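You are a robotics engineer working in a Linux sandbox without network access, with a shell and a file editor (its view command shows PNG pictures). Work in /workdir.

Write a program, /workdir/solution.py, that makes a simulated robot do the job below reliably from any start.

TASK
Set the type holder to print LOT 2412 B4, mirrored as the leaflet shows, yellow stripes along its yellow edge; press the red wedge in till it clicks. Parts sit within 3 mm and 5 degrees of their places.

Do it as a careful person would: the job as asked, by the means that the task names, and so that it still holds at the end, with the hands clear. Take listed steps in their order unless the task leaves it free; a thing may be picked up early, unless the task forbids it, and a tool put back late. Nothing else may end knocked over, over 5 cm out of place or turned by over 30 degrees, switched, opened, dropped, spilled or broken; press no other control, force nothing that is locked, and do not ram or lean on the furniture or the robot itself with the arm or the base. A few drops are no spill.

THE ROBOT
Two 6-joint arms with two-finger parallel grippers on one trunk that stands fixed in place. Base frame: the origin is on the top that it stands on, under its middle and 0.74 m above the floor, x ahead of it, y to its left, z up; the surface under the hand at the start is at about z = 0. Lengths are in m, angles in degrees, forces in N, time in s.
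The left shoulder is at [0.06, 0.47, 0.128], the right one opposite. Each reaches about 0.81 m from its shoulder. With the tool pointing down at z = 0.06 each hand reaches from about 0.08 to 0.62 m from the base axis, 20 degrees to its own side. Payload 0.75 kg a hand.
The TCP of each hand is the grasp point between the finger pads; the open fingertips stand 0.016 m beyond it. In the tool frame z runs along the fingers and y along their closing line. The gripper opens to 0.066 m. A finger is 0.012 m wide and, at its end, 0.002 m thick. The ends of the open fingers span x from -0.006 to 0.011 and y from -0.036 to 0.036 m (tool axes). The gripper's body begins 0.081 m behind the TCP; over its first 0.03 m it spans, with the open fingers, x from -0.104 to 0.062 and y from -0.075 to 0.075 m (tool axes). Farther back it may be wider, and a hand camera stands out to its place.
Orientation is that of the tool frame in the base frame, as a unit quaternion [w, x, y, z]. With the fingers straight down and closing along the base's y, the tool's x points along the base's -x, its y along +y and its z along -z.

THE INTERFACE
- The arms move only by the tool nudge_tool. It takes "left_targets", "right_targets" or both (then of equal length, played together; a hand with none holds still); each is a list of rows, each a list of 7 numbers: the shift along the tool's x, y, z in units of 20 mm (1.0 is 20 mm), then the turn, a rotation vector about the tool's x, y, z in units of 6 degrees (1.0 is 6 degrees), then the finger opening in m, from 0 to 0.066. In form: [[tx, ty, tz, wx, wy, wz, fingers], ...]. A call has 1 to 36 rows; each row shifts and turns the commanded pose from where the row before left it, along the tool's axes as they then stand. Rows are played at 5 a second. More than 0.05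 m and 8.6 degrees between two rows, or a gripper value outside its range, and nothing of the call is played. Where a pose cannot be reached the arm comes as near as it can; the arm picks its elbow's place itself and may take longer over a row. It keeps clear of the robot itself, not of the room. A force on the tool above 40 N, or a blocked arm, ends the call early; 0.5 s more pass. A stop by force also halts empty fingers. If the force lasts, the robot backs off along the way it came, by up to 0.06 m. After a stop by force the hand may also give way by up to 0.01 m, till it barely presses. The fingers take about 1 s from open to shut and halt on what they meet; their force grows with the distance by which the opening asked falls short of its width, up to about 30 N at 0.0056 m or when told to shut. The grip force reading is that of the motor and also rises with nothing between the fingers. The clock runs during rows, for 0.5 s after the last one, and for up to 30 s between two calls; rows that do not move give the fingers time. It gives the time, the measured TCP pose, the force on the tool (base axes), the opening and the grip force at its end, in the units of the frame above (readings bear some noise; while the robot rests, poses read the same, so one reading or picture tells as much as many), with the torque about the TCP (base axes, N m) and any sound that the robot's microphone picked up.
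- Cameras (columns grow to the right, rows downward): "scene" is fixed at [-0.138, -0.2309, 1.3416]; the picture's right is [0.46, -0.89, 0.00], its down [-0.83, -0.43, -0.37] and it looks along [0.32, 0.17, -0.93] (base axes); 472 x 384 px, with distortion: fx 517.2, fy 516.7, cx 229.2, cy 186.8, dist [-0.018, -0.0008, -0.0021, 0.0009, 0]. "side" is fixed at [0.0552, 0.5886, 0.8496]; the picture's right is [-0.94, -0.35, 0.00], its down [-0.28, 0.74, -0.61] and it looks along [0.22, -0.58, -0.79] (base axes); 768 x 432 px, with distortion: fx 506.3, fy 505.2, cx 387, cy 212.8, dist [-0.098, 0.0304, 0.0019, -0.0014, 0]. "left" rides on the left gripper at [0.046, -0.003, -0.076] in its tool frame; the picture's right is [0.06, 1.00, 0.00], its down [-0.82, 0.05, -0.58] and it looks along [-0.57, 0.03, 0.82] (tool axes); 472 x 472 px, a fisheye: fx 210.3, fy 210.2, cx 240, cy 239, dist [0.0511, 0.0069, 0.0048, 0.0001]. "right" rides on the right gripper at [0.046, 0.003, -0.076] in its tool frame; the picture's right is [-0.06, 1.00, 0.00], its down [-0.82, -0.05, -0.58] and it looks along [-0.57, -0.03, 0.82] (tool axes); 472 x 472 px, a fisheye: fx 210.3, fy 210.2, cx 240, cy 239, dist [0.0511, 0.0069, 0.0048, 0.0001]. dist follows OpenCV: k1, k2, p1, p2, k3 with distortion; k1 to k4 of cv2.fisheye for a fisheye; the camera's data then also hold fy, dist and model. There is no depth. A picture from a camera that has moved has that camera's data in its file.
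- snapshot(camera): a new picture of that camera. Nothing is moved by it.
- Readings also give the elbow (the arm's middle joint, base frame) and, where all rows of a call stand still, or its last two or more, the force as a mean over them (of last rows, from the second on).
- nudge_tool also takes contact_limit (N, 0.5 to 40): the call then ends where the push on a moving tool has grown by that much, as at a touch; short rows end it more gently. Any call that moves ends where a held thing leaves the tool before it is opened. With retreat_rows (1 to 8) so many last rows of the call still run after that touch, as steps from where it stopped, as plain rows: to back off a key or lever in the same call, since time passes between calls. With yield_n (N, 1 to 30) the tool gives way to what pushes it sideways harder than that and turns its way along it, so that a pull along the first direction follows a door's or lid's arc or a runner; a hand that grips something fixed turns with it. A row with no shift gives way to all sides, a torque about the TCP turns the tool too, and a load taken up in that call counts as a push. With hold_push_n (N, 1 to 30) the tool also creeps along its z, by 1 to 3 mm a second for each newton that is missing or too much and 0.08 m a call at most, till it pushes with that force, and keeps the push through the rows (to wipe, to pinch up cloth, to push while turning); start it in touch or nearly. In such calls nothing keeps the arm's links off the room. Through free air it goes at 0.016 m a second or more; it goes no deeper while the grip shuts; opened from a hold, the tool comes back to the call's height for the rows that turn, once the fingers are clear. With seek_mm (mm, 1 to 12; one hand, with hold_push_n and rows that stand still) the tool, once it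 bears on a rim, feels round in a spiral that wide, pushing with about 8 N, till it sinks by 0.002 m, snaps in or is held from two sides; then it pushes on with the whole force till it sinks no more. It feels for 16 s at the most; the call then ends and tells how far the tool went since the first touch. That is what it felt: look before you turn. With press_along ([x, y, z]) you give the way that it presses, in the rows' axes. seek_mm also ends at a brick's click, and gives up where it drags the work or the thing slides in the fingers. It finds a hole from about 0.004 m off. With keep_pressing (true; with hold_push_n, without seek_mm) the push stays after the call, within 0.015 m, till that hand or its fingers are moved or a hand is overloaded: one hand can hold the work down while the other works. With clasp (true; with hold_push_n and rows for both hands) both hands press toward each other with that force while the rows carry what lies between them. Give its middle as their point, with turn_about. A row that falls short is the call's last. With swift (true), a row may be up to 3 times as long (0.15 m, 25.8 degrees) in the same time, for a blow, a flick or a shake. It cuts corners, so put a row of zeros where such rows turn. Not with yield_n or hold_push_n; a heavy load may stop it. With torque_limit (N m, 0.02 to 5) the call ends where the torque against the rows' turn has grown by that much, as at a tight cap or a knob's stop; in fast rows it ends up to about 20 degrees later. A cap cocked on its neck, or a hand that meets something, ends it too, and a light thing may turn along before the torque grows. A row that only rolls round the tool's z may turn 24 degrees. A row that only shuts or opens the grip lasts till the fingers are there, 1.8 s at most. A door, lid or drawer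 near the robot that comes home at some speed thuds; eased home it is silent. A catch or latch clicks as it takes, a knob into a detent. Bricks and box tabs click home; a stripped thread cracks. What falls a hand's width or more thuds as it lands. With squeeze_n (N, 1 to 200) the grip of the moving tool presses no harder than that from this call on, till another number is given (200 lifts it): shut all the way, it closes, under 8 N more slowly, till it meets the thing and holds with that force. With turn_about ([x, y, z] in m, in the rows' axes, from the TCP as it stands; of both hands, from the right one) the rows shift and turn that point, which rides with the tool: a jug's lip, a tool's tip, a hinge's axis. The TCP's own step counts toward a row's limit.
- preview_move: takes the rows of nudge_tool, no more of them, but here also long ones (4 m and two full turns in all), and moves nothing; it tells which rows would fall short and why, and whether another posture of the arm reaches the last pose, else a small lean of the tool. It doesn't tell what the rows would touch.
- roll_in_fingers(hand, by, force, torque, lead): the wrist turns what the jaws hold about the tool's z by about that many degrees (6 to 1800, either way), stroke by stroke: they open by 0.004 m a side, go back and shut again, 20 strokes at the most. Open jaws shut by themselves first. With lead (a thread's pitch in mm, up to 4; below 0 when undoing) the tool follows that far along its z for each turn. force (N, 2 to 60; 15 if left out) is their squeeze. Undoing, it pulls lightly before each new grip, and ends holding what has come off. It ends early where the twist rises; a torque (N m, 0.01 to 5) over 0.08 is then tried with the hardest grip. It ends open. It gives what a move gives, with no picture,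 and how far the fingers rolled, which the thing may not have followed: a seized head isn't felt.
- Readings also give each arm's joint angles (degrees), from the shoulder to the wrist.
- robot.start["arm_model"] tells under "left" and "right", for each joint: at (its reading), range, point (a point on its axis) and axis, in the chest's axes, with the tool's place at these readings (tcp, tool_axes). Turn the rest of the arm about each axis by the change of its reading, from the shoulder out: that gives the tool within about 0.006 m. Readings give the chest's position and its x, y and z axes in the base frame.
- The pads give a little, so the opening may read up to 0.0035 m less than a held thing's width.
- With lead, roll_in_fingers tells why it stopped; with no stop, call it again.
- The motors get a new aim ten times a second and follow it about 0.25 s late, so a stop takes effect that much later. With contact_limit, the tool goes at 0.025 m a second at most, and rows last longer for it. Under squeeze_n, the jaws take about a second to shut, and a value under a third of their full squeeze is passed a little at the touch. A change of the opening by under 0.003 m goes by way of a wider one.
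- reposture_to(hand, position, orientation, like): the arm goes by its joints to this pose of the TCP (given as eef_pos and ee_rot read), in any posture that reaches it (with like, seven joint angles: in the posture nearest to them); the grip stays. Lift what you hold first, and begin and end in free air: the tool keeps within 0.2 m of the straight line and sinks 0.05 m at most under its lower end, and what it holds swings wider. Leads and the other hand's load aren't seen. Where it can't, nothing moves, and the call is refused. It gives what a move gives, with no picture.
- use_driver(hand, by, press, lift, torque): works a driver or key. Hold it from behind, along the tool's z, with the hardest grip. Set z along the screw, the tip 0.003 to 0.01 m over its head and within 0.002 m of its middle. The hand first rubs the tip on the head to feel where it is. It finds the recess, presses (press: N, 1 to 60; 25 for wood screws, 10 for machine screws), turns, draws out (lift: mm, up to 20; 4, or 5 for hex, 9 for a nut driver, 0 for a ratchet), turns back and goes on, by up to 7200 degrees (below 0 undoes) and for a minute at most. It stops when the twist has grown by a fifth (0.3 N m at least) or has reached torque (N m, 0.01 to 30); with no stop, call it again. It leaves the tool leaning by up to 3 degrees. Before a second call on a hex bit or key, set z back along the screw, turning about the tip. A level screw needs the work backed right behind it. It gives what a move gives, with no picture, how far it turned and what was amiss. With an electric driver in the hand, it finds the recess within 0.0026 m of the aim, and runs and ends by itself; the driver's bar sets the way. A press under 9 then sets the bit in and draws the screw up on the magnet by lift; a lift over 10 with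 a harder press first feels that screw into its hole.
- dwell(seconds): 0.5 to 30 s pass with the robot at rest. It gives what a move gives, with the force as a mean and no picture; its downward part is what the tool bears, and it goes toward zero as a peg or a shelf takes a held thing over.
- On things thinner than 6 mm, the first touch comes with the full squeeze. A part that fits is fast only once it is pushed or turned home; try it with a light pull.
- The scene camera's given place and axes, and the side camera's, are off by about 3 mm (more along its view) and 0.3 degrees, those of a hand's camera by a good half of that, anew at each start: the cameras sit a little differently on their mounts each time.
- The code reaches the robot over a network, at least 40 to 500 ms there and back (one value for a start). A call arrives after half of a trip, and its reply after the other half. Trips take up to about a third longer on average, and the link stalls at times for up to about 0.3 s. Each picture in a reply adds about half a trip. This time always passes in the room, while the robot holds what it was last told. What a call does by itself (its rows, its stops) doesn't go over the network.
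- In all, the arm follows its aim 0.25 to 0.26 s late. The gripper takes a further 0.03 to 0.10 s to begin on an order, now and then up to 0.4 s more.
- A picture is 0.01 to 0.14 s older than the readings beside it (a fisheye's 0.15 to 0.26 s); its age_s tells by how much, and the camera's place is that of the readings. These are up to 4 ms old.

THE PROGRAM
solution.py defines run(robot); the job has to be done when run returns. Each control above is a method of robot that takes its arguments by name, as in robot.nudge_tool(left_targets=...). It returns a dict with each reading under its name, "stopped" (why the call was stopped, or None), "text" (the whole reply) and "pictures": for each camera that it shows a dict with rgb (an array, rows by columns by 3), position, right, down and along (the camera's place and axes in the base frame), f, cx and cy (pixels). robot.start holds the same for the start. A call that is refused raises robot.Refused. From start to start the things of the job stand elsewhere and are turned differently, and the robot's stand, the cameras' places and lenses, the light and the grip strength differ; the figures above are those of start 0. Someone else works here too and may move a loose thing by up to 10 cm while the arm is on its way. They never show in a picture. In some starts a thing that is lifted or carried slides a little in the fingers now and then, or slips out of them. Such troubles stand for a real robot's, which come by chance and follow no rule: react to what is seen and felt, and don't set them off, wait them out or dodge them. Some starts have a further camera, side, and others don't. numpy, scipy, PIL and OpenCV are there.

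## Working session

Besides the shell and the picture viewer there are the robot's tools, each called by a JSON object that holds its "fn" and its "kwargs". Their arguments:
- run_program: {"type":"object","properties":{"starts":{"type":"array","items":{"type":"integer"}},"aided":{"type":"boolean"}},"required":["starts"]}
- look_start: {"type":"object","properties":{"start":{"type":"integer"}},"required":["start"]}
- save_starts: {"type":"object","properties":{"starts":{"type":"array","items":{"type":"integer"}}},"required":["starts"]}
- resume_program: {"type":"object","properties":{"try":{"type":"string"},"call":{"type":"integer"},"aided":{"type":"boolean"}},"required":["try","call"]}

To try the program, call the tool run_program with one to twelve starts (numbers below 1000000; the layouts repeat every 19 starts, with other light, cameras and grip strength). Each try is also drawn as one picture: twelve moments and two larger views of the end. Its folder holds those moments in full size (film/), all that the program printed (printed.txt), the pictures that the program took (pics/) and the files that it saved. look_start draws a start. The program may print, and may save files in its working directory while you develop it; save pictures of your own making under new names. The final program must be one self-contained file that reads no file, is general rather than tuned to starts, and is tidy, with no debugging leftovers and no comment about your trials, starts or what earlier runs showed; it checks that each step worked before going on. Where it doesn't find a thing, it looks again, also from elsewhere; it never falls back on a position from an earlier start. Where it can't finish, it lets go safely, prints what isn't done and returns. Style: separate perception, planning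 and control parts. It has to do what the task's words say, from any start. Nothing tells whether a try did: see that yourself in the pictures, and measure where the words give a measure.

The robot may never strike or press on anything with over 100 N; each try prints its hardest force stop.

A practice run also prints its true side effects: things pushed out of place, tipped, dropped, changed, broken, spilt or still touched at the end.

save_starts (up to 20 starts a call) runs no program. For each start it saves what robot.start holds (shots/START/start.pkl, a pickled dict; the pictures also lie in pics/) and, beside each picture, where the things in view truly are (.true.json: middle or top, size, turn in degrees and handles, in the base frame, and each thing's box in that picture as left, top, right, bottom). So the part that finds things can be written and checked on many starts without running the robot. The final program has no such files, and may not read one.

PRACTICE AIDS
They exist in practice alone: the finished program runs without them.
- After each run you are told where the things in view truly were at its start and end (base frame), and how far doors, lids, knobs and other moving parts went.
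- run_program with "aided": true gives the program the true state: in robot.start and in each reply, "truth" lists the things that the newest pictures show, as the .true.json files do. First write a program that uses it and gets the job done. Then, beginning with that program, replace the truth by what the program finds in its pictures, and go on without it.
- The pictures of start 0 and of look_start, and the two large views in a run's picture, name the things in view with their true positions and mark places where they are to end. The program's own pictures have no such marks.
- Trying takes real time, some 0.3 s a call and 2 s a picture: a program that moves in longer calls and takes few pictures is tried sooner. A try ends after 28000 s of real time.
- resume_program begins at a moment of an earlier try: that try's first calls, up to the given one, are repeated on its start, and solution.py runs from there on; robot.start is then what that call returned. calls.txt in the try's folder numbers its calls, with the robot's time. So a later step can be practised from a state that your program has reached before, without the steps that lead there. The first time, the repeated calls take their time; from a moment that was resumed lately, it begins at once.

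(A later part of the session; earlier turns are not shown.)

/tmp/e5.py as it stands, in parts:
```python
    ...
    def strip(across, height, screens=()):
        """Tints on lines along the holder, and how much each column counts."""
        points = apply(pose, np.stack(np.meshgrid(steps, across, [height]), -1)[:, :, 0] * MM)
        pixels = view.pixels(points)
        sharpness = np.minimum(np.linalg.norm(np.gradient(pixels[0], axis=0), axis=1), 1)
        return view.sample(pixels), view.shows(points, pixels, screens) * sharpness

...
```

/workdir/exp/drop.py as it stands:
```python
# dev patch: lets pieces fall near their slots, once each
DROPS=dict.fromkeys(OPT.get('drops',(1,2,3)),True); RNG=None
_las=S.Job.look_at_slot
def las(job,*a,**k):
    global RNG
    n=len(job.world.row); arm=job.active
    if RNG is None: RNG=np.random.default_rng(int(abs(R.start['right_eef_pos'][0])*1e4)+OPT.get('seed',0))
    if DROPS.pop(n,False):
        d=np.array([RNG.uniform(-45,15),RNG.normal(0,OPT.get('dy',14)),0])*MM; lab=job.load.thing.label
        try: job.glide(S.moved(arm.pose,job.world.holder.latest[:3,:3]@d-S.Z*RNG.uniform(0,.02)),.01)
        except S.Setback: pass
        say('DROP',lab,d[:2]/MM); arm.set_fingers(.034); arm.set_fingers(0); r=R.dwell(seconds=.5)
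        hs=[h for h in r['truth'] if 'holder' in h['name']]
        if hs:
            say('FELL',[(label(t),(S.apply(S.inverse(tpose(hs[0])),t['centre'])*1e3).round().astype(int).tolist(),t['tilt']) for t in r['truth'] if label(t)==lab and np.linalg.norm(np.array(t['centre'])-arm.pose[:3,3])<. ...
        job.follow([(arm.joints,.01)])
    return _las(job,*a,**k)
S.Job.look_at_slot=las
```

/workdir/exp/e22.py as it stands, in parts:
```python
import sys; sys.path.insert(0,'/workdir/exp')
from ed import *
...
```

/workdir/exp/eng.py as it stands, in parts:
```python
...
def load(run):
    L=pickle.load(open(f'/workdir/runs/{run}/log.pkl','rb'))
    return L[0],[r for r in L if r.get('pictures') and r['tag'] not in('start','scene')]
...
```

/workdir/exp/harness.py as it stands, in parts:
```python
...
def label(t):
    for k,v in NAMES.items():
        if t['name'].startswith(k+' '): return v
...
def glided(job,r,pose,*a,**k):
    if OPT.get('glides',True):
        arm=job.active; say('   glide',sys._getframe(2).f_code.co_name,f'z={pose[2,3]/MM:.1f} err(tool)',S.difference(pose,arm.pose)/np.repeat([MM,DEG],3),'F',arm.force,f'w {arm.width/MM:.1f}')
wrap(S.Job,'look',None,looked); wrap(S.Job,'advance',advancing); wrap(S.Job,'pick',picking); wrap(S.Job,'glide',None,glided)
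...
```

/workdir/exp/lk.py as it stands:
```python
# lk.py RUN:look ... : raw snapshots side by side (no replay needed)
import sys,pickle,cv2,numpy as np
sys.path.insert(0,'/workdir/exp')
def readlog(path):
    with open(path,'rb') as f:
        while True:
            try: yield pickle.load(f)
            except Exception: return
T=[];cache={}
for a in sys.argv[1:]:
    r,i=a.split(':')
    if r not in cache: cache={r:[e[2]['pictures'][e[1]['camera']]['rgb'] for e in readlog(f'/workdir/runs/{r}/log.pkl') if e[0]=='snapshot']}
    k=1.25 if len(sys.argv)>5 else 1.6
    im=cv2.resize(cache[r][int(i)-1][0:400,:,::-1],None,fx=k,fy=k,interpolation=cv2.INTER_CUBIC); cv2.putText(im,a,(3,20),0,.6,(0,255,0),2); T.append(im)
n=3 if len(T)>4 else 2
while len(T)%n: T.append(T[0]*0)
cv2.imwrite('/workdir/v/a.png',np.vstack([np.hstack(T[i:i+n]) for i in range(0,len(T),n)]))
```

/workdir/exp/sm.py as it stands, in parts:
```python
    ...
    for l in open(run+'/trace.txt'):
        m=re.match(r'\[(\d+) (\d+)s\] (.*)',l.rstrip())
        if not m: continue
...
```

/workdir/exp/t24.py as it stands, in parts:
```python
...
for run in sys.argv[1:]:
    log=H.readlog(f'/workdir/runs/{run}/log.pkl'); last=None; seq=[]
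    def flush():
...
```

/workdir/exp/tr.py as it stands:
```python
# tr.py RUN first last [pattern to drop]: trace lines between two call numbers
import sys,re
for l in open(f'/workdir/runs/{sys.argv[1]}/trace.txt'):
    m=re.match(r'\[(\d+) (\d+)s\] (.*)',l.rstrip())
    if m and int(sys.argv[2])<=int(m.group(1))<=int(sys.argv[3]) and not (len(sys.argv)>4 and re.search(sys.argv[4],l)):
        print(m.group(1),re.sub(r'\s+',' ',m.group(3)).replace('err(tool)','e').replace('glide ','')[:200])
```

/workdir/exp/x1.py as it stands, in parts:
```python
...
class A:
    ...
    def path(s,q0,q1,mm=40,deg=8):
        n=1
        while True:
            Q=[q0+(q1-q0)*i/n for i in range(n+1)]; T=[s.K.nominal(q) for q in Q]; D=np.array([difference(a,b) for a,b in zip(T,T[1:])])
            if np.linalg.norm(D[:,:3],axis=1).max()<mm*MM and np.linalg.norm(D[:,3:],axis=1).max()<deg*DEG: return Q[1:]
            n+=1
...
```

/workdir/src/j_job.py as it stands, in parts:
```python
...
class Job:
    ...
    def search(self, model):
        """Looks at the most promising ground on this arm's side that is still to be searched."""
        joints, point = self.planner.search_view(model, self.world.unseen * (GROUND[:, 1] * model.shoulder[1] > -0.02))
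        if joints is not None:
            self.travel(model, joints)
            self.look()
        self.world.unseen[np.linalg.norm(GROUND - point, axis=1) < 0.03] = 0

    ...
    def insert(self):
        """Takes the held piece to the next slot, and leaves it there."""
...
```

```bash
cd /workdir; python3 exp/sm.py 020 | cut -c1-1500
```

```text
020_start42 survey 17[] (0) 36:LR0 (6) 63:OL0>put (5) 84:OR0 96:DROP O [3.9 -15.5] 99:FELL [('O', [63, -1, 31], 68)] <100 Trying again: the piece has left the fingers> stray[59.7 12.0] stray[56.0 13.0] 108:take_out [56.0 13.0] 128:took True (14) 145:None:endL34>put (4) 172:OL12 (6) 200:TL0 214:DROP T [-37.0 25.0] 217:FELL [('T', [32, 37, 8], 90)] <218 Trying again: the piece has left the fingers> <347 Stopped: no 'T' is to be found> <349 Not done: 'T' is not set, 'space' is not set, '2' is not set, '4' is not set, '1' is not set, '2' is not set, 'space' is not set, 'B' is not set, '4' is not set, 'wedge' is not set, the wedge has not clicked> <349 end real 981s cpu 166s pics 115> Fmax 12 [[-0.3, -0.1, 0.9], [0.5, 0.8, 1.8], [-1.8, -1.1, -0.3]] 

020_start53 survey 18[] (0) 38:LR0 (6) 62:OR24 76:DROP O [5.4 0.8] 79:FELL [('O', [66, -1, 25], 0)] <80 Trying again: the piece has left the fingers> stray[61.0 13.0] stray[62.0 14.3] 85:take_out [62.0 14.3] 107:took True (11) 111:OR0 (6) 137:TL24 149:DROP T [13.7 -4.5] 152:FELL [('T', [40, 4, 29], 24)] <153 Trying again: the piece has left the fingers> stray[37.0 21.0] stray[37.4 21.0] 163:take_out [37.4 21.0] 182:took True (11) 186:TR0 (6) 212:spaceL24 224:DROP space [-40.6 4.4] 227:FELL [('space', [-24, 2, 23], 90)] <228 Trying again: the piece has left the fingers> stray[-25.0 17.0] stray[-24.0 18.0] 236:take_out [-24.0 18.0] 256:took True (10) 260:spaceL24 <284 STOP upto> <284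 end real 750s cpu 113s pics 73> Fmax 10 [[-0.4, -0.2, 0.7], [-0.0, 0.2, 0.6], [-1.3, -0.6, -0.1]] 

020_start59 survey 21[] (0) 44:LR0 (6) 72:OL0>put (4) 92:OR0 104:DROP O [-41.1 -8.2] 107:FELL [('O', [24, -5, 28], 153)] <108 Trying again: the piece has left the fingers> stray[26.0 20.0] stray[24.0 20.0] 113:take_out [24.0 20.0] 129:took True (11) 164:None:downR0>put (5) 187:None:downL34>put (6) 252:None:sideL0>put (5) 274:None:sideL34>put (4) 294:OR0 (6) 329:TR0 342:DROP T [2.2 4.0] 345:FELL [('T', [47, -5, 29], 151)] <346 Trying again: the piece has left the fingers> stray[44.0 21.0] stray[45.0 21.0] 351:take_out [45.0 21.0] 367:took True (11) 400:None:downR0>put (6) 427:None:downL34>put (4) 477:None:sideR0>put <491 Trying again: the fingers do not get round the piece> (4) 524:None:sideR0>put (6) 552:None:sideL34>put (4) 571:TR0 (7) 599:spaceL0>put (4) 621:spaceR12 633:DROP space [-14.5 20.9] 636:FELL [('space', [77, 87, 9], 0), ('space', [19, 22, 31], 0)] <637 Trying again: the piece has left the fingers> (4) 640:spaceR0 <663 STOP upto> <663 end real 1259s cpu 214s pics 123> Fmax 16 [[-0.6, 0.0, 0.8], [0.1, 0.6, 1.3], [-1.3, -0.2, 1.0]] 

020_start60 survey 21[] (0) 44:LL0 (7) 75:OL0 86:DROP O [-6.7 -1.9] 89:FELL [('O', [51, 2, 29], 21)] <90 Trying again: the piece has left the fingers> stray[48.0 18.0] stray[52.0 18.0] 98:take_out [52.0 18.0] 114:took True (10) 118:OL0 (6) 145:TL24 156:DROP T [-30.8 -3.7] 159:FELL [('T', [19, 3, 28], 90)] <160 Trying again: the piece has left the fingers> stray[18.0 14.0] stray[19.5 15.0] 168:take_out [19.5 15.0] 189:took True (15) 210:None:endL34>put (6) 235:TL0 (6) 261:spaceL0 272:DROP space [-23.3 -2.8] 275:FELL [('space', [9, -3, 27], 20)] <276 Trying again: the piece has left the fingers> stray[10.0 17.0] stray[14.0 18.0] 282:take_out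 [14.0 18.0] 299:took True (11) 305:spaceL0 <332 STOP upto> <332 end real 857s cpu 128s pics 87> Fmax 13 [[-0.4, 0.0, 0.5], [-0.6, 0.0, 0.3], [-1.2, -0.7, -0.2]] 

020_start61 survey 20[] (0) 42:LR0 (6) 70:OL0>put Hmiss#27 (4) 90:OR0 102:DROP O [3.8 -22.0] 105:FELL [('O', [37, -70, 8], 90)] <106 Trying again: the piece has left the fingers> (6) 123:None:sideL34>put (4) 145:OL12 (6) 172:TL0 183:DROP T [-42.7 -9.9] 186:FELL [('T', [1, -6, 29], 24)] <187 Trying again: the piece has left the fingers> stray[3.0 20.0] stray[-1.0 20.0] 194:take_out [-1.0 20.0] 215:took True (10) 218:TR0 (6) 246:spaceL0 <257 TEXT stopped in row 3 (left hand): the held thing left the tool; the c> <257 Trying again: the piece has left the fingers> (5) 264:spaceL0 281:DROP space [-10.3 1.1] 284:FELL [('space', [23, -100, 5], 90), ('space', [12, 2, 23], 90)] <285 Trying again: the piece has left the fingers> stray[12.0 16.7] stray[12.5 16.0] 291:take_out [12.5 16.0] 315:took True (12) 406:space:sideL0>put SLIDE#82[0.2 0.2 0.5]0/91 (4) 470:space:sideL34>put SLIDE#86[-0.4 -3.2 2.7]79/5 (4) 523:space:sideL0>put SLIDE#90[0.6 1.3 0.1]0/89 (4) 543:space:sideL34>put SLIDE#94[0.2 -0.1 9.5]79/163 <555 TEXT stopped in row 1 (left hand): the held thing left the tool; the c> <555 Trying again: the piece has left the fingers> (6) 562:spaceL0 <590 STOP upto> <590 end real 1110s cpu 188s pics 103> Fmax 16 [[-0.4, 0.1, 1.0], [-0.7, 0.7, 1.4], [-1.5, -0.3, 4.1]] 

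020_start63 Hmiss#4 survey 19[] (0) 58:LR24>put (4) 78:LR0 (6) 104:OR0 117:DROP O [-19.2 1.8] 120:FELL [('O', [34, 0, 29], 17)] <121 Trying again: the piece has left the fingers> stray[35.0 16.0] stray[30.0 17.0] 127:take_out [30.0 17.0] 143:took True (10) 147:OR0 (6) 173:TL12 185:DROP T [-8.6 6.3] 188:FELL [('T', [0, -1, 25], 180)] <189 Trying again: the piece has left the fingers> stray[-3.0 9.1] stray[-3.0 9.0] 196:take_out [-3.0 9.0] 216:took True (11) 223:None:downL34>put <240 Trying again: a pose is out of reach> (6) 258:None:downL34>put (5) 295:None:sideL0>put (6) 322:None:sideR34>put (6) 349:TR0 (7) 378:spaceL12 393:DROP space [-35.3 -3.4] 396:FELL [('space', [-3, -5, 27], 22)] <397 Trying again: the piece has left the fingers> stray[-1.0 19.0] stray[-4.0 19.0] 403:take_out [-4.0 19.0] 422:took True (11) 426:spaceR0 <452 STOP upto> <452 end real 1082s cpu 166s pics 102> Fmax 15 [[0.0, 1.0, 1.5], [-0.3, 0.4, 0.9], [-0.4, 0.3, 1.0]] 

020_start65 survey 18[] (0) 38:LR0 (6) 94:OL0>put (4) 116:OR0 128:DROP O [-23.2 -1.6] 131:FELL [('O', [31, 111, 8], 90)] <132 Trying again: the piece has left the fingers> (5) 182:None:sideR0>put (2) 231:None:downR0>put (3) 280:None:sideR0>put (2) 325:None:downR0>put (7) 355:None:sideR34>put (4) 379:OR0 (6) 406:TR24 <419 Trying again: the fingers do not get round the piece> (4) 420:TL12>put (4) 444:TR0 Hmiss#66 (2) 451:TR12 462:DROP T [12.9 9.3] 465:FELL [('T', [3, -2, 27], 153)] <466 Trying again: the piece has left the fingers> stray[0.0 7.0] stray[-5.0 17.0] 474:take_out [-5.0 17.0] 493:took True (11) 499:None:downL34>put (5) 555:None:sideR0>put (5) 573:None:sideL34>put (4) 593:None:downL34>put (5) 617:None:sideL34>put (4) 637:None:downL34>put <650 Trying again: the fingers do not get round the piece> (4) 651:None:downL45>put (5) 673:None:sideL34>put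 (4) 691:None:downL45>put (4) 751:None:sideR0>put (6) 776:None:sideL34>put (4) 797:TR12 <805 STOP maxpics> <805 end real 1437s cpu 238s pics 130> Fmax 12 [[-1.6, -0.0, 0.9], [0.8, 1.0, 1.5], [-2.0, -0.6, 0.6]] 

020_start66 survey 18[] (0) 42:LR0>put (4) 65:LL12 (6) 101:OL24 112:DROP O [-44.2 16.0] 115:FELL [('O', [16, 15, 33], 0)] <116 Trying again: the piece has left the fingers> stray[13.0 21.2] stray[14.5 22.0] 123:take_out [14.5 22.0] 147:took True (11) 166:OL12 (2) 183:OL0 (6) 217:TL0 229:DROP T [0.5 -3.7] 232:FELL [('T', [46, -4, 29], 22)] <233 Trying again: the piece has left the fingers> stray[42.0 19.0] stray[42.5 19.2] 240:take_out [42.5 19.2] 264:took True (11) 283:TL0>put (4) 310:TR0 (6) 351:spaceL0 <361 Trying again: the piece has left the fingers> <362 TEXT stopped in row 1 (left hand): the held thing left the tool; the c> <362 Trying again: the left arm did not get there (stopped in row 1 (left hand): the held thing left the tool; the commanded pose is now the measured one)> (5) 376:spaceL0 388:DROP space [-28.2 17.6] 391:FELL [('space', [2, 17, 31], 0)] <392 Trying again: the piece has left the fingers> stray[4.0 22.0] stray[3.0 22.0] 399:take_out [3.0 22.0] 424:took True (10) 452:spaceL0 <480 STOP upto> <480 end real 971s cpu 141s pics 88> Fmax 11 [[-0.5, -0.2, 1.1], [0.1, 0.8, 1.7], [-1.4, -0.6, 0.2]] 
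```

```bash
cd /workdir && cat > exp/tt.py <<'EOF'
# tt.py RUN first last label: truth of a piece at each finger command, with trace lines of picks
import sys,pickle,re; sys.path.insert(0,'/workdir/exp')
import numpy as np, harness as H
run,a,b,lab=sys.argv[1],int(sys.argv[2]),int(sys.argv[3]),sys.argv[4]
tr={}
for l in open(f'/workdir/runs/{run}/trace.txt'):
    m=re.match(r'\[(\d+) (\d+)s\] (.*)',l.rstrip())
    if m and re.search('^pick|touch_down|fingers|PRINT',m.group(3).strip()): tr.setdefault(int(m.group(1)),[]).append(re.sub(r'\s+',' ',m.group(3)).replace('err(tool)','e').replace('glide ','')[:130])
with open(f'/workdir/runs/{run}/log.pkl','rb') as f:
    for i in range(b+1):
        try: e=pickle.load(f)
        except Exception: break
        if i>=a and i in tr:
            ts=[(np.round(np.array(t['centre'])*1e3).astype(int).tolist(),t['yaw'],t['tilt']) for t in e[2].get('truth',[]) if H.label(t)==lab]
            for s in tr[i]: print(i,s,*(ts if not s.startswith('pick') else []))
EOF
python3 exp/tt.py 020_start65 132 380 O; python3 exp/tt.py 020_start61 400 560 space
```

```text
132 PRINT Trying again: the piece has left the fingers ([409, -121, 8], 25.0, 90)
182 pick None:side [410.9 -115.1 -0.2 116.5] right lean 0 swing 0 open 42 cost 7.5 -> [380.0 -20.0 0.0 90.0] tilt 0
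231 pick None:down [406.8 -109.5 5.5 116.5] right lean 0 swing 0 open 36 cost 6.2 -> [380.0 -20.0 0.0 180.0] tilt 0
280 pick None:side [412.0 -116.7 0.9 -65.2] right lean 0 swing 0 open 42 cost 6.5 -> [380.0 -20.0 0.0 180.0] tilt 0
325 pick None:down [406.8 -108.3 4.7 116.3] right lean 0 swing -15 open 40 cost 6.5 -> [380.0 -20.0 0.0 90.0] tilt 0
337  fingers 0 -> 27.4 ([409, -123, 8], -66.0, 90)
343  touch_down z=26.4 e [-0.7 -1.3 1.8 0.3 -0.2 -0.0] F [-2.2 -1.6 0.9] w 27.4 ([376, -34, 9], -163.0, 90)
344  touch_down z=24.9 e [-0.7 -1.3 1.2 0.3 -0.4 -0.0] F [-3.1 -5.9 1.7] w 27.4 ([376, -34, 8], -162.0, 90)
345  touch_down z=23.4 e [-0.1 0.0 -0.3 0.2 -0.1 -0.2] F [3.7 5.2 0.4] w 27.4 ([378, -33, 8], 148.0, 90)
346  touch_down z=21.9 e [-0.1 0.1 -2.0 0.2 -0.1 0.1] F [0.9 2.0 -0.7] w 27.4 ([378, -33, 9], 143.0, 90)
347  touch_down z=20.4 e [0.6 1.1 -3.3 0.0 0.1 0.1] F [-3.6 -3.8 5.1] w 27.2 ([379, -33, 8], -152.0, 90)
348  fingers 37 -> 37.3 ([379, -33, 8], -156.0, 90)
355 pick None:side [381.0 -26.8 -0.2 -86.5] right lean 34 swing 0 open 42 cost 6.4 -> [387.2 -20.0 9.5 0.0] tilt 68
365  fingers 0 -> 26.8 ([378, -33, 8], -119.0, 90)
371  touch_down z=22.0 e [0.3 -1.3 -1.1 0.2 -0.0 -0.1] F [0.4 1.3 0.9] w 26.8 ([379, -23, 16], -1.0, 22)
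372  touch_down z=20.5 e [0.6 -0.8 -0.3 0.2 0.1 -0.1] F [-0.5 0.6 0.7] w 26.8 ([379, -24, 14], -1.0, 22)
373  touch_down z=19.0 e [0.9 -0.3 -0.7 0.3 0.1 -0.0] F [0.2 1.7 0.9] w 26.8 ([379, -24, 13], -1.0, 22)
374  touch_down z=17.5 e [2.0 -0.1 -1.8 0.1 0.1 0.2] F [-1.2 -3.6 0.0] w 26.8 ([380, -25, 13], -1.0, 22)
375  touch_down z=16.0 e [3.3 -0.2 -2.3 0.2 0.4 0.4] F [-1.0 0.5 3.3] w 26.8 ([380, -24, 13], -1.0, 21)
376  touch_down z=14.5 e [4.3 -0.3 -3.4 0.3 0.5 -0.1] F [-1.3 0.2 5.9] w 26.8 ([381, -24, 13], -1.0, 21)
377  fingers 37 -> 36.7 ([373, -24, 11], -1.0, 0)
379 pick O [374.8 -19.4 -0.4 0.1] right lean 0 swing 0 open 42 cost 0.0 -> slot
406 pick space:side [190.4 -5.9 0.2 3.8] left lean 0 swing 0 open 32 cost 6.5 -> [200.0 100.0 0.0 150.0] tilt 0
414  fingers 0 -> 16.7 ([190, -6, 5], -19.0, 90) ([199, -41, 5], 1.0, 90)
420  touch_down z=16.2 e [0.6 -0.1 -3.4 0.3 0.3 0.2] F [-1.8 4.1 6.0] w 16.7 ([199, 99, 5], -79.0, 90) ([199, -41, 5], 1.0, 90)
421  fingers 27 -> 27.0 ([199, 99, 5], 150.0, 90) ([199, -41, 5], 1.0, 90)
470 pick space:side [200.2 98.4 2.4 150.6] left lean 34 swing 0 open 42 cost 3.8 -> [184.0 137.7 8.7 -30.0] tilt 79
478  fingers 0 -> 27.0 ([198, 97, 5], 54.0, 90) ([199, -41, 5], 1.0, 90)
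484  touch_down z=21.6 e [-2.1 -0.9 -1.5 0.3 -0.3 0.5] F [-0.7 1.4 5.7] w 27.0 ([181, 137, 9], -30.0, 4) ([199, -41, 5], 1.0, 90)
485  fingers 37 -> 36.9 ([180, 137, 9], -30.0, 0) ([199, -41, 5], 1.0, 90)
523 pick space:side [200.1 -40.5 -0.4 1.1] left lean 0 swing 0 open 42 cost 6.8 -> [200.0 100.0 0.0 90.0] tilt 0
531  fingers 0 -> 27.0 ([180, 137, 9], -30.0, 0) ([199, -41, 5], -106.0, 90)
537  touch_down z=17.2 e [0.1 -0.6 -1.1 0.0 -0.2 0.6] F [0.1 0.5 6.5] w 27.0 ([180, 137, 9], -30.0, 0) ([198, 100, 5], 109.0, 90)
538  fingers 37 -> 36.9 ([180, 137, 9], -30.0, 0) ([198, 100, 5], 89.0, 90)
543 pick space:side [199.2 100.4 1.8 89.0] left lean 34 swing 0 open 42 cost 4.1 -> [184.0 137.7 8.7 -30.0] tilt 79
551  fingers 0 -> 27.0 ([181, 137, 9], -30.0, 0) ([197, 100, 5], -99.0, 90)
555 PRINT Trying again: the piece has left the fingers ([179, 138, 9], -33.0, 0) ([188, 116, 5], 33.0, 90)
```

```bash
cd /workdir && python3 exp/tr.py 020_start42 218 262 'glide|row' | head -24; python3 exp/lk.py 020_start42:56 020_start42:57 020_start42:58 020_start42:59 020_start42:60 020_start42:61
```

```text
218 PRINT Trying again: the piece has left the fingers
219 == advance 2 [0.0 -0.5] real 601s cpu 90s
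220 look#56 check_ l [315 7 87] d=0.4/0.16 2,space H[289.2 10.7 0.0 -90.6]
222 look#57 view l [289 72 123] d=0.4/0.16 2,B,space H[289.3 10.8 0.0 -90.6]
224 look#58 search l [124 129 166] d=0.6/0.15 2,space H[289.2 11.1 0.0 -90.7]
226 look#59 search l [206 40 158] d=0.5/0.15 2,space H[289.0 10.7 0.0 -90.4]
228 look#60 search l [51 235 163] d=0.7/0.16 H[289.2 10.7 0.0 -90.5]
230 look#61 search l [327 62 149] d=0.4/0.15 8,3,7 H[289.1 10.8 0.0 -90.5]
232 look#62 search l [-2 110 146] d=0.6/0.17 space
234 look#63 search l [357 14 155] d=0.5/0.15 B,8,space,4 H[289.4 10.9 0.0 -90.4]
236 look#64 search l [225 241 162] d=0.5/0.15 2,1 H[289.2 11.4 0.0 -90.5]
239 look#65 search r [525 -298 156] d=0.9/0.23 4,2
241 look#66 search r [484 -560 157] d=1.6/0.32
243 look#67 search r [261 -542 163] d=1.1/0.33
245 look#68 search r [62 -146 150] d=0.7/0.21 2,space
247 look#69 search r [20 -296 165] d=1.0/0.21 wedge
249 look#70 search r [279 -366 151] d=0.8/0.21 5,3,wedge
251 look#71 search r [517 -139 149] d=0.6/0.18
253 look#72 search r [350 -120 157] d=0.5/0.16 4,5,3 H[289.2 10.8 0.0 -90.6]
255 look#73 search r [519 -355 166] d=1.1/0.23 2
257 look#74 search r [542 -533 161] d=1.5/0.25 2
259 look#75 search r [-20 -596 156] d=1.2/0.38
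262 look#76 search l [166 599 157] d=0.9/0.26
```

View /workdir/v/a.png

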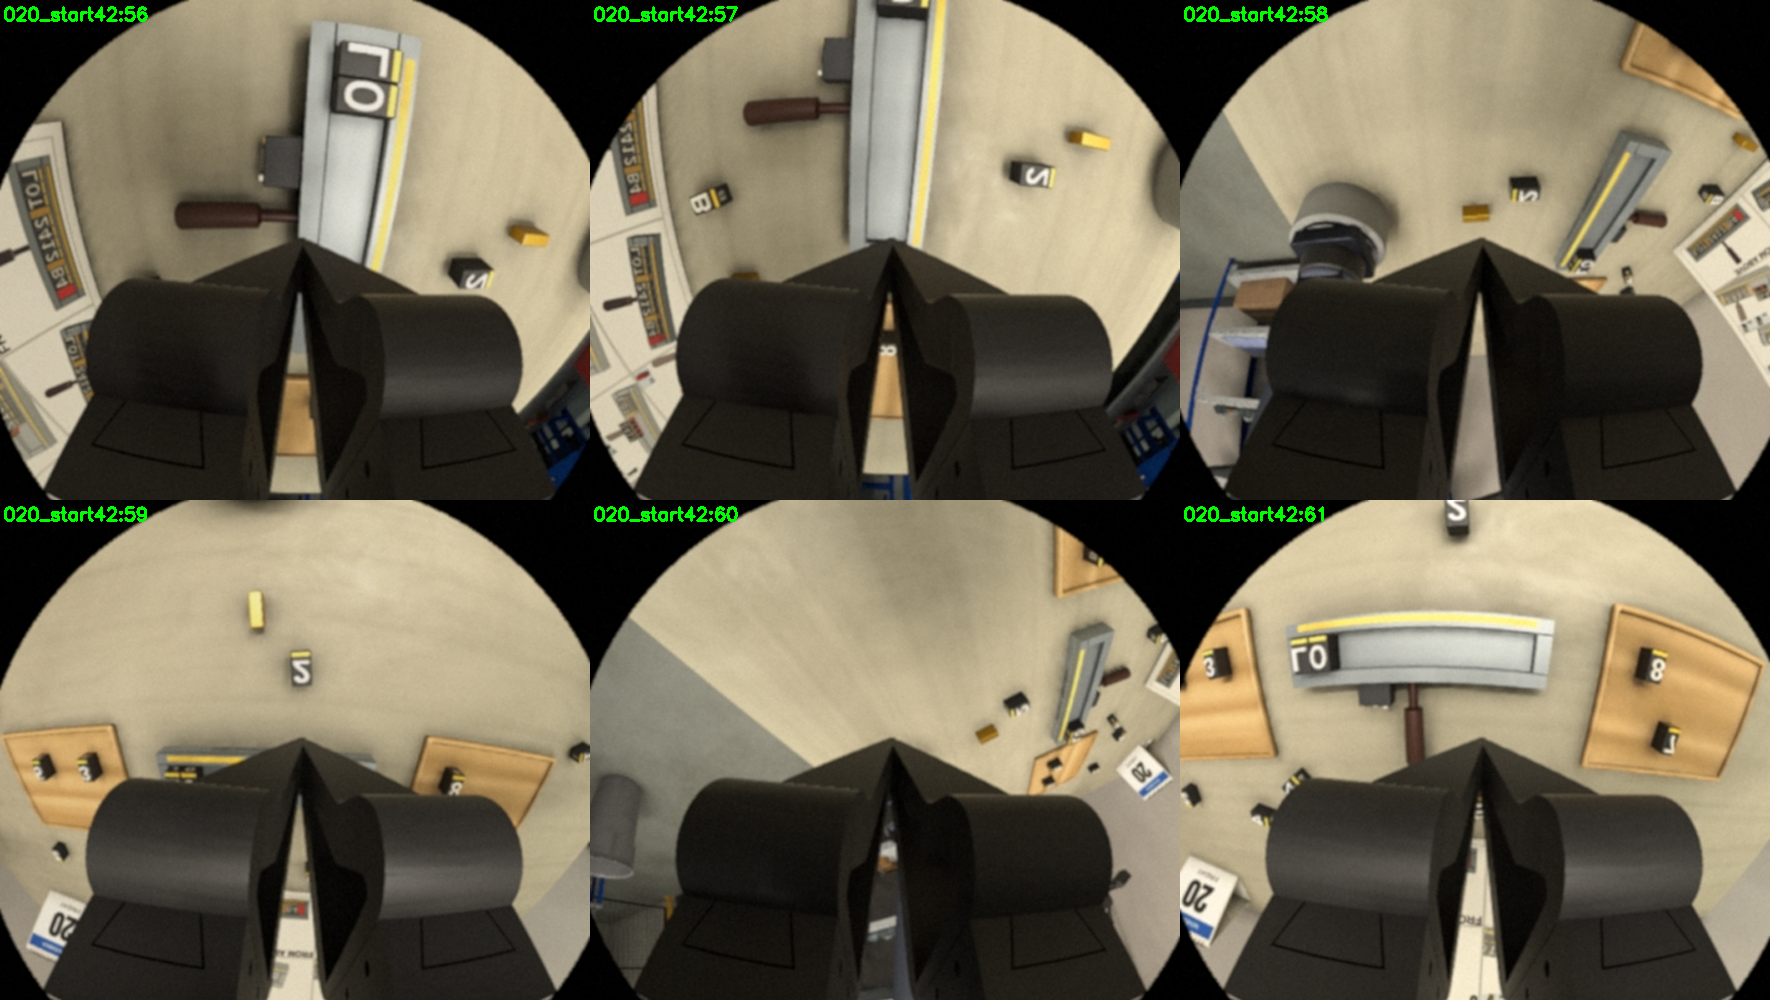

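```bash
cd /workdir && python3 exp/tt.py 020_start65 490 800 T | grep -v touch_down; python3 exp/tr.py 020_start65 566 640 'glide|row|fingers|==' | cut -c1-110
```

```text
491  fingers 25 -> 25.0 ([392, -24, 11], -94.0, 180)
499 pick None:down [393.9 -18.3 0.5 86.2] left lean 34 swing 0 open 42 cost 5.0 -> [389.5 0.0 7.2 0.0] tilt 68
507  fingers 0 -> 26.8 ([393, -24, 11], -94.0, 180)
520  fingers 37 -> 36.7 ([378, -7, 8], -62.0, 90)
555 pick None:side [378.3 -1.1 0.2 1.0] right lean 0 swing 0 open 42 cost 7.0 -> [380.0 -20.0 0.0 90.0] tilt 0
573 pick None:side [376.7 -2.0 1.0 -179.4] left lean 34 swing 0 open 42 cost 3.7 -> [380.0 -7.7 10.0 -90.0] tilt 79
583  fingers 0 -> 26.8 ([378, -7, 8], 41.0, 90)
591  fingers 37 -> 36.7 ([378, -3, 11], -90.0, 180)
593 pick None:down [380.2 1.6 0.7 90.4] left lean 34 swing 0 open 42 cost 5.0 -> [389.5 0.0 7.2 0.0] tilt 68
601  fingers 0 -> 26.8 ([379, -3, 11], -90.0, 180)
612  fingers 37 -> 36.7 ([378, -5, 8], -5.0, 90)
617 pick None:side [376.0 -2.2 2.4 -179.8] left lean 34 swing 0 open 42 cost 3.1 -> [380.0 -7.7 10.0 -90.0] tilt 79
627  fingers 0 -> 26.8 ([378, -5, 8], -114.0, 90)
635  fingers 37 -> 36.7 ([379, -3, 11], -91.0, 180)
637 pick None:down [380.9 2.0 0.9 89.9] left lean 34 swing 0 open 42 cost 5.0 -> [389.5 0.0 7.2 0.0] tilt 68
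650 PRINT Trying again: the fingers do not get round the piece ([379, -3, 11], -91.0, 180)
651 pick None:down [380.9 2.4 0.5 90.3] left lean 45 swing 0 open 42 cost 4.6 -> [390.0 0.0 7.7 0.0] tilt 79
659  fingers 0 -> 26.8 ([379, -3, 11], -90.0, 180)
669  fingers 37 -> 36.4 ([379, -5, 8], -69.0, 90)
673 pick None:side [377.9 1.0 1.7 179.8] left lean 34 swing 0 open 42 cost 3.4 -> [380.0 -7.7 10.0 -90.0] tilt 79
681  fingers 0 -> 26.8 ([379, -6, 8], 56.0, 90)
689  fingers 37 -> 36.7 ([379, -1, 11], -90.0, 180)
691 pick None:down [380.9 3.5 1.1 90.3] left lean 45 swing 0 open 42 cost 4.6 -> [390.0 0.0 7.7 0.0] tilt 79
699  fingers 0 -> 26.8 ([381, -2, 11], -90.0, 180)
710  fingers 37 -> 35.5 ([379, -5, 8], -70.0, 90)
751 pick None:side [378.9 -0.5 2.0 -0.7] right lean 0 swing 0 open 35 cost 6.2 -> [380.0 -20.0 0.0 90.0] tilt 0
766  fingers 0 -> 20.9 ([378, -5, 8], -126.0, 90)
774  fingers 31 -> 30.8 ([378, -24, 8], 20.0, 90)
776 pick None:side [379.3 -20.3 0.9 89.8] left lean 34 swing 0 open 42 cost 3.7 -> [380.0 -7.7 10.0 -90.0] tilt 79
785  fingers 0 -> 26.8 ([379, -24, 8], -149.0, 90)
795  fingers 37 -> 36.9 ([378, -3, 11], -91.0, 0)
797 pick T [380.1 2.1 0.2 -90.3] right lean 12 swing 0 open 42 cost 1.0 -> slot
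566 forget None:side [379.0 -1.6 -0.4 0.7]
566 look#86 as_pla r [374 -4 16] d=0.4/0.13 4,space H[300.5 -86.2 0.0 -89.0]
570 look#87 search l [379 -14 160] d=0.4/0.14 4,space,4,wedge,None:side H[300.4 -85.8 0.0 -89.1]
573 look#88 view r [314 -3 71] d=0.4/0.14 7,8,space,4,None:side H[300.2 -86.0 0.0 -89.1]
573 pick None:side [376.7 -2.0 1.0 -179.4] left lean 34 swing 0 open 42 cost 3.7 -> [380.0 -7.7 10.0 -90.0] ti
578 look#89 as_pla l [371 -3 43] d=0.4/0.15 4,None:side H[300.1 -86.1 0.0 -89.1]
582 look#90 as_pla l [369 -2 19] d=0.4/0.15 4,None:side H[299.9 -86.2 0.0 -89.0]
583 forget None:side [378.2 -1.7 -0.1 -179.4]
586 look#91 put_do l [378 8 88] d=0.5/0.15 space,4,wedge H[300.4 -85.8 0.0 -89.0] load seat[-2.7 0.4 20.4] p34
593 look#92 put_do l [379 8 82] d=0.5/0.14 space,4,wedge,None:down H[300.5 -85.9 0.0 -88.9]
593 pick None:down [380.2 1.6 0.7 90.4] left lean 34 swing 0 open 42 cost 5.0 -> [389.5 0.0 7.2 0.0] tilt 68
596 look#93 as_pla l [381 5 49] d=0.5/0.14 space,None:down H[300.3 -85.9 0.0 -89.1]
600 look#94 as_pla l [381 6 25] d=0.5/0.14 None:down H[300.1 -86.1 0.0 -89.2]
601 forget None:down [380.4 1.2 0.2 90.6]
604 look#95 put_do l [369 -1 89] d=0.4/0.14 space,4,1 H[300.2 -86.1 0.0 -89.2] load seat[7.0 0.2 24.2] p-33 in
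614 look#96 put_do l [372 1 82] d=0.4/0.14 space,4,1,None:side H[300.1 -86.1 0.0 -89.2]
617 look#97 view r [335 -26 77] d=0.4/0.14 8,space,None:side H[300.2 -86.1 0.0 -89.1]
617 pick None:side [376.0 -2.2 2.4 -179.8] left lean 34 swing 0 open 42 cost 3.1 -> [380.0 -7.7 10.0 -90.0] ti
622 look#98 as_pla l [367 0 46] d=0.4/0.14 4,None:side H[300.2 -86.2 0.0 -89.0]
626 look#99 as_pla l [368 1 16] d=0.4/0.14 4,None:side
627 forget None:side [377.5 -0.6 -0.1 179.9]
630 look#100 put_do l [379 6 82] d=0.5/0.14 space,4 H[300.4 -85.9 0.0 -89.0] load seat[-0.2 0.3 18.3] p34 inH[
637 look#101 put_do l [380 5 80] d=0.5/0.14 space,4,None:down H[300.4 -86.0 0.0 -89.1]
637 pick None:down [380.9 2.0 0.9 89.9] left lean 34 swing 0 open 42 cost 5.0 -> [389.5 0.0 7.2 0.0] tilt 68
640 look#102 as_pla l [381 6 49] d=0.4/0.13 space,None:down H[300.3 -86.0 0.0 -89.1]
```

```bash
cd /workdir; wc -l src/*; ls
```

```text
   149 src/a_geom.py
   105 src/b_arm.py
   178 src/c_looks.py
   250 src/d_sight.py
   336 src/e_find.py
   148 src/f_map.py
   200 src/g_world.py
   298 src/h_plan.py
   105 src/i_arm.py
   513 src/j_job.py
  2282 total
build.py
exp
mont.py
pics
runs
shots
solution.py
src
src_bak1
src_bak2
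src_bak3
start0
up.py
v
```

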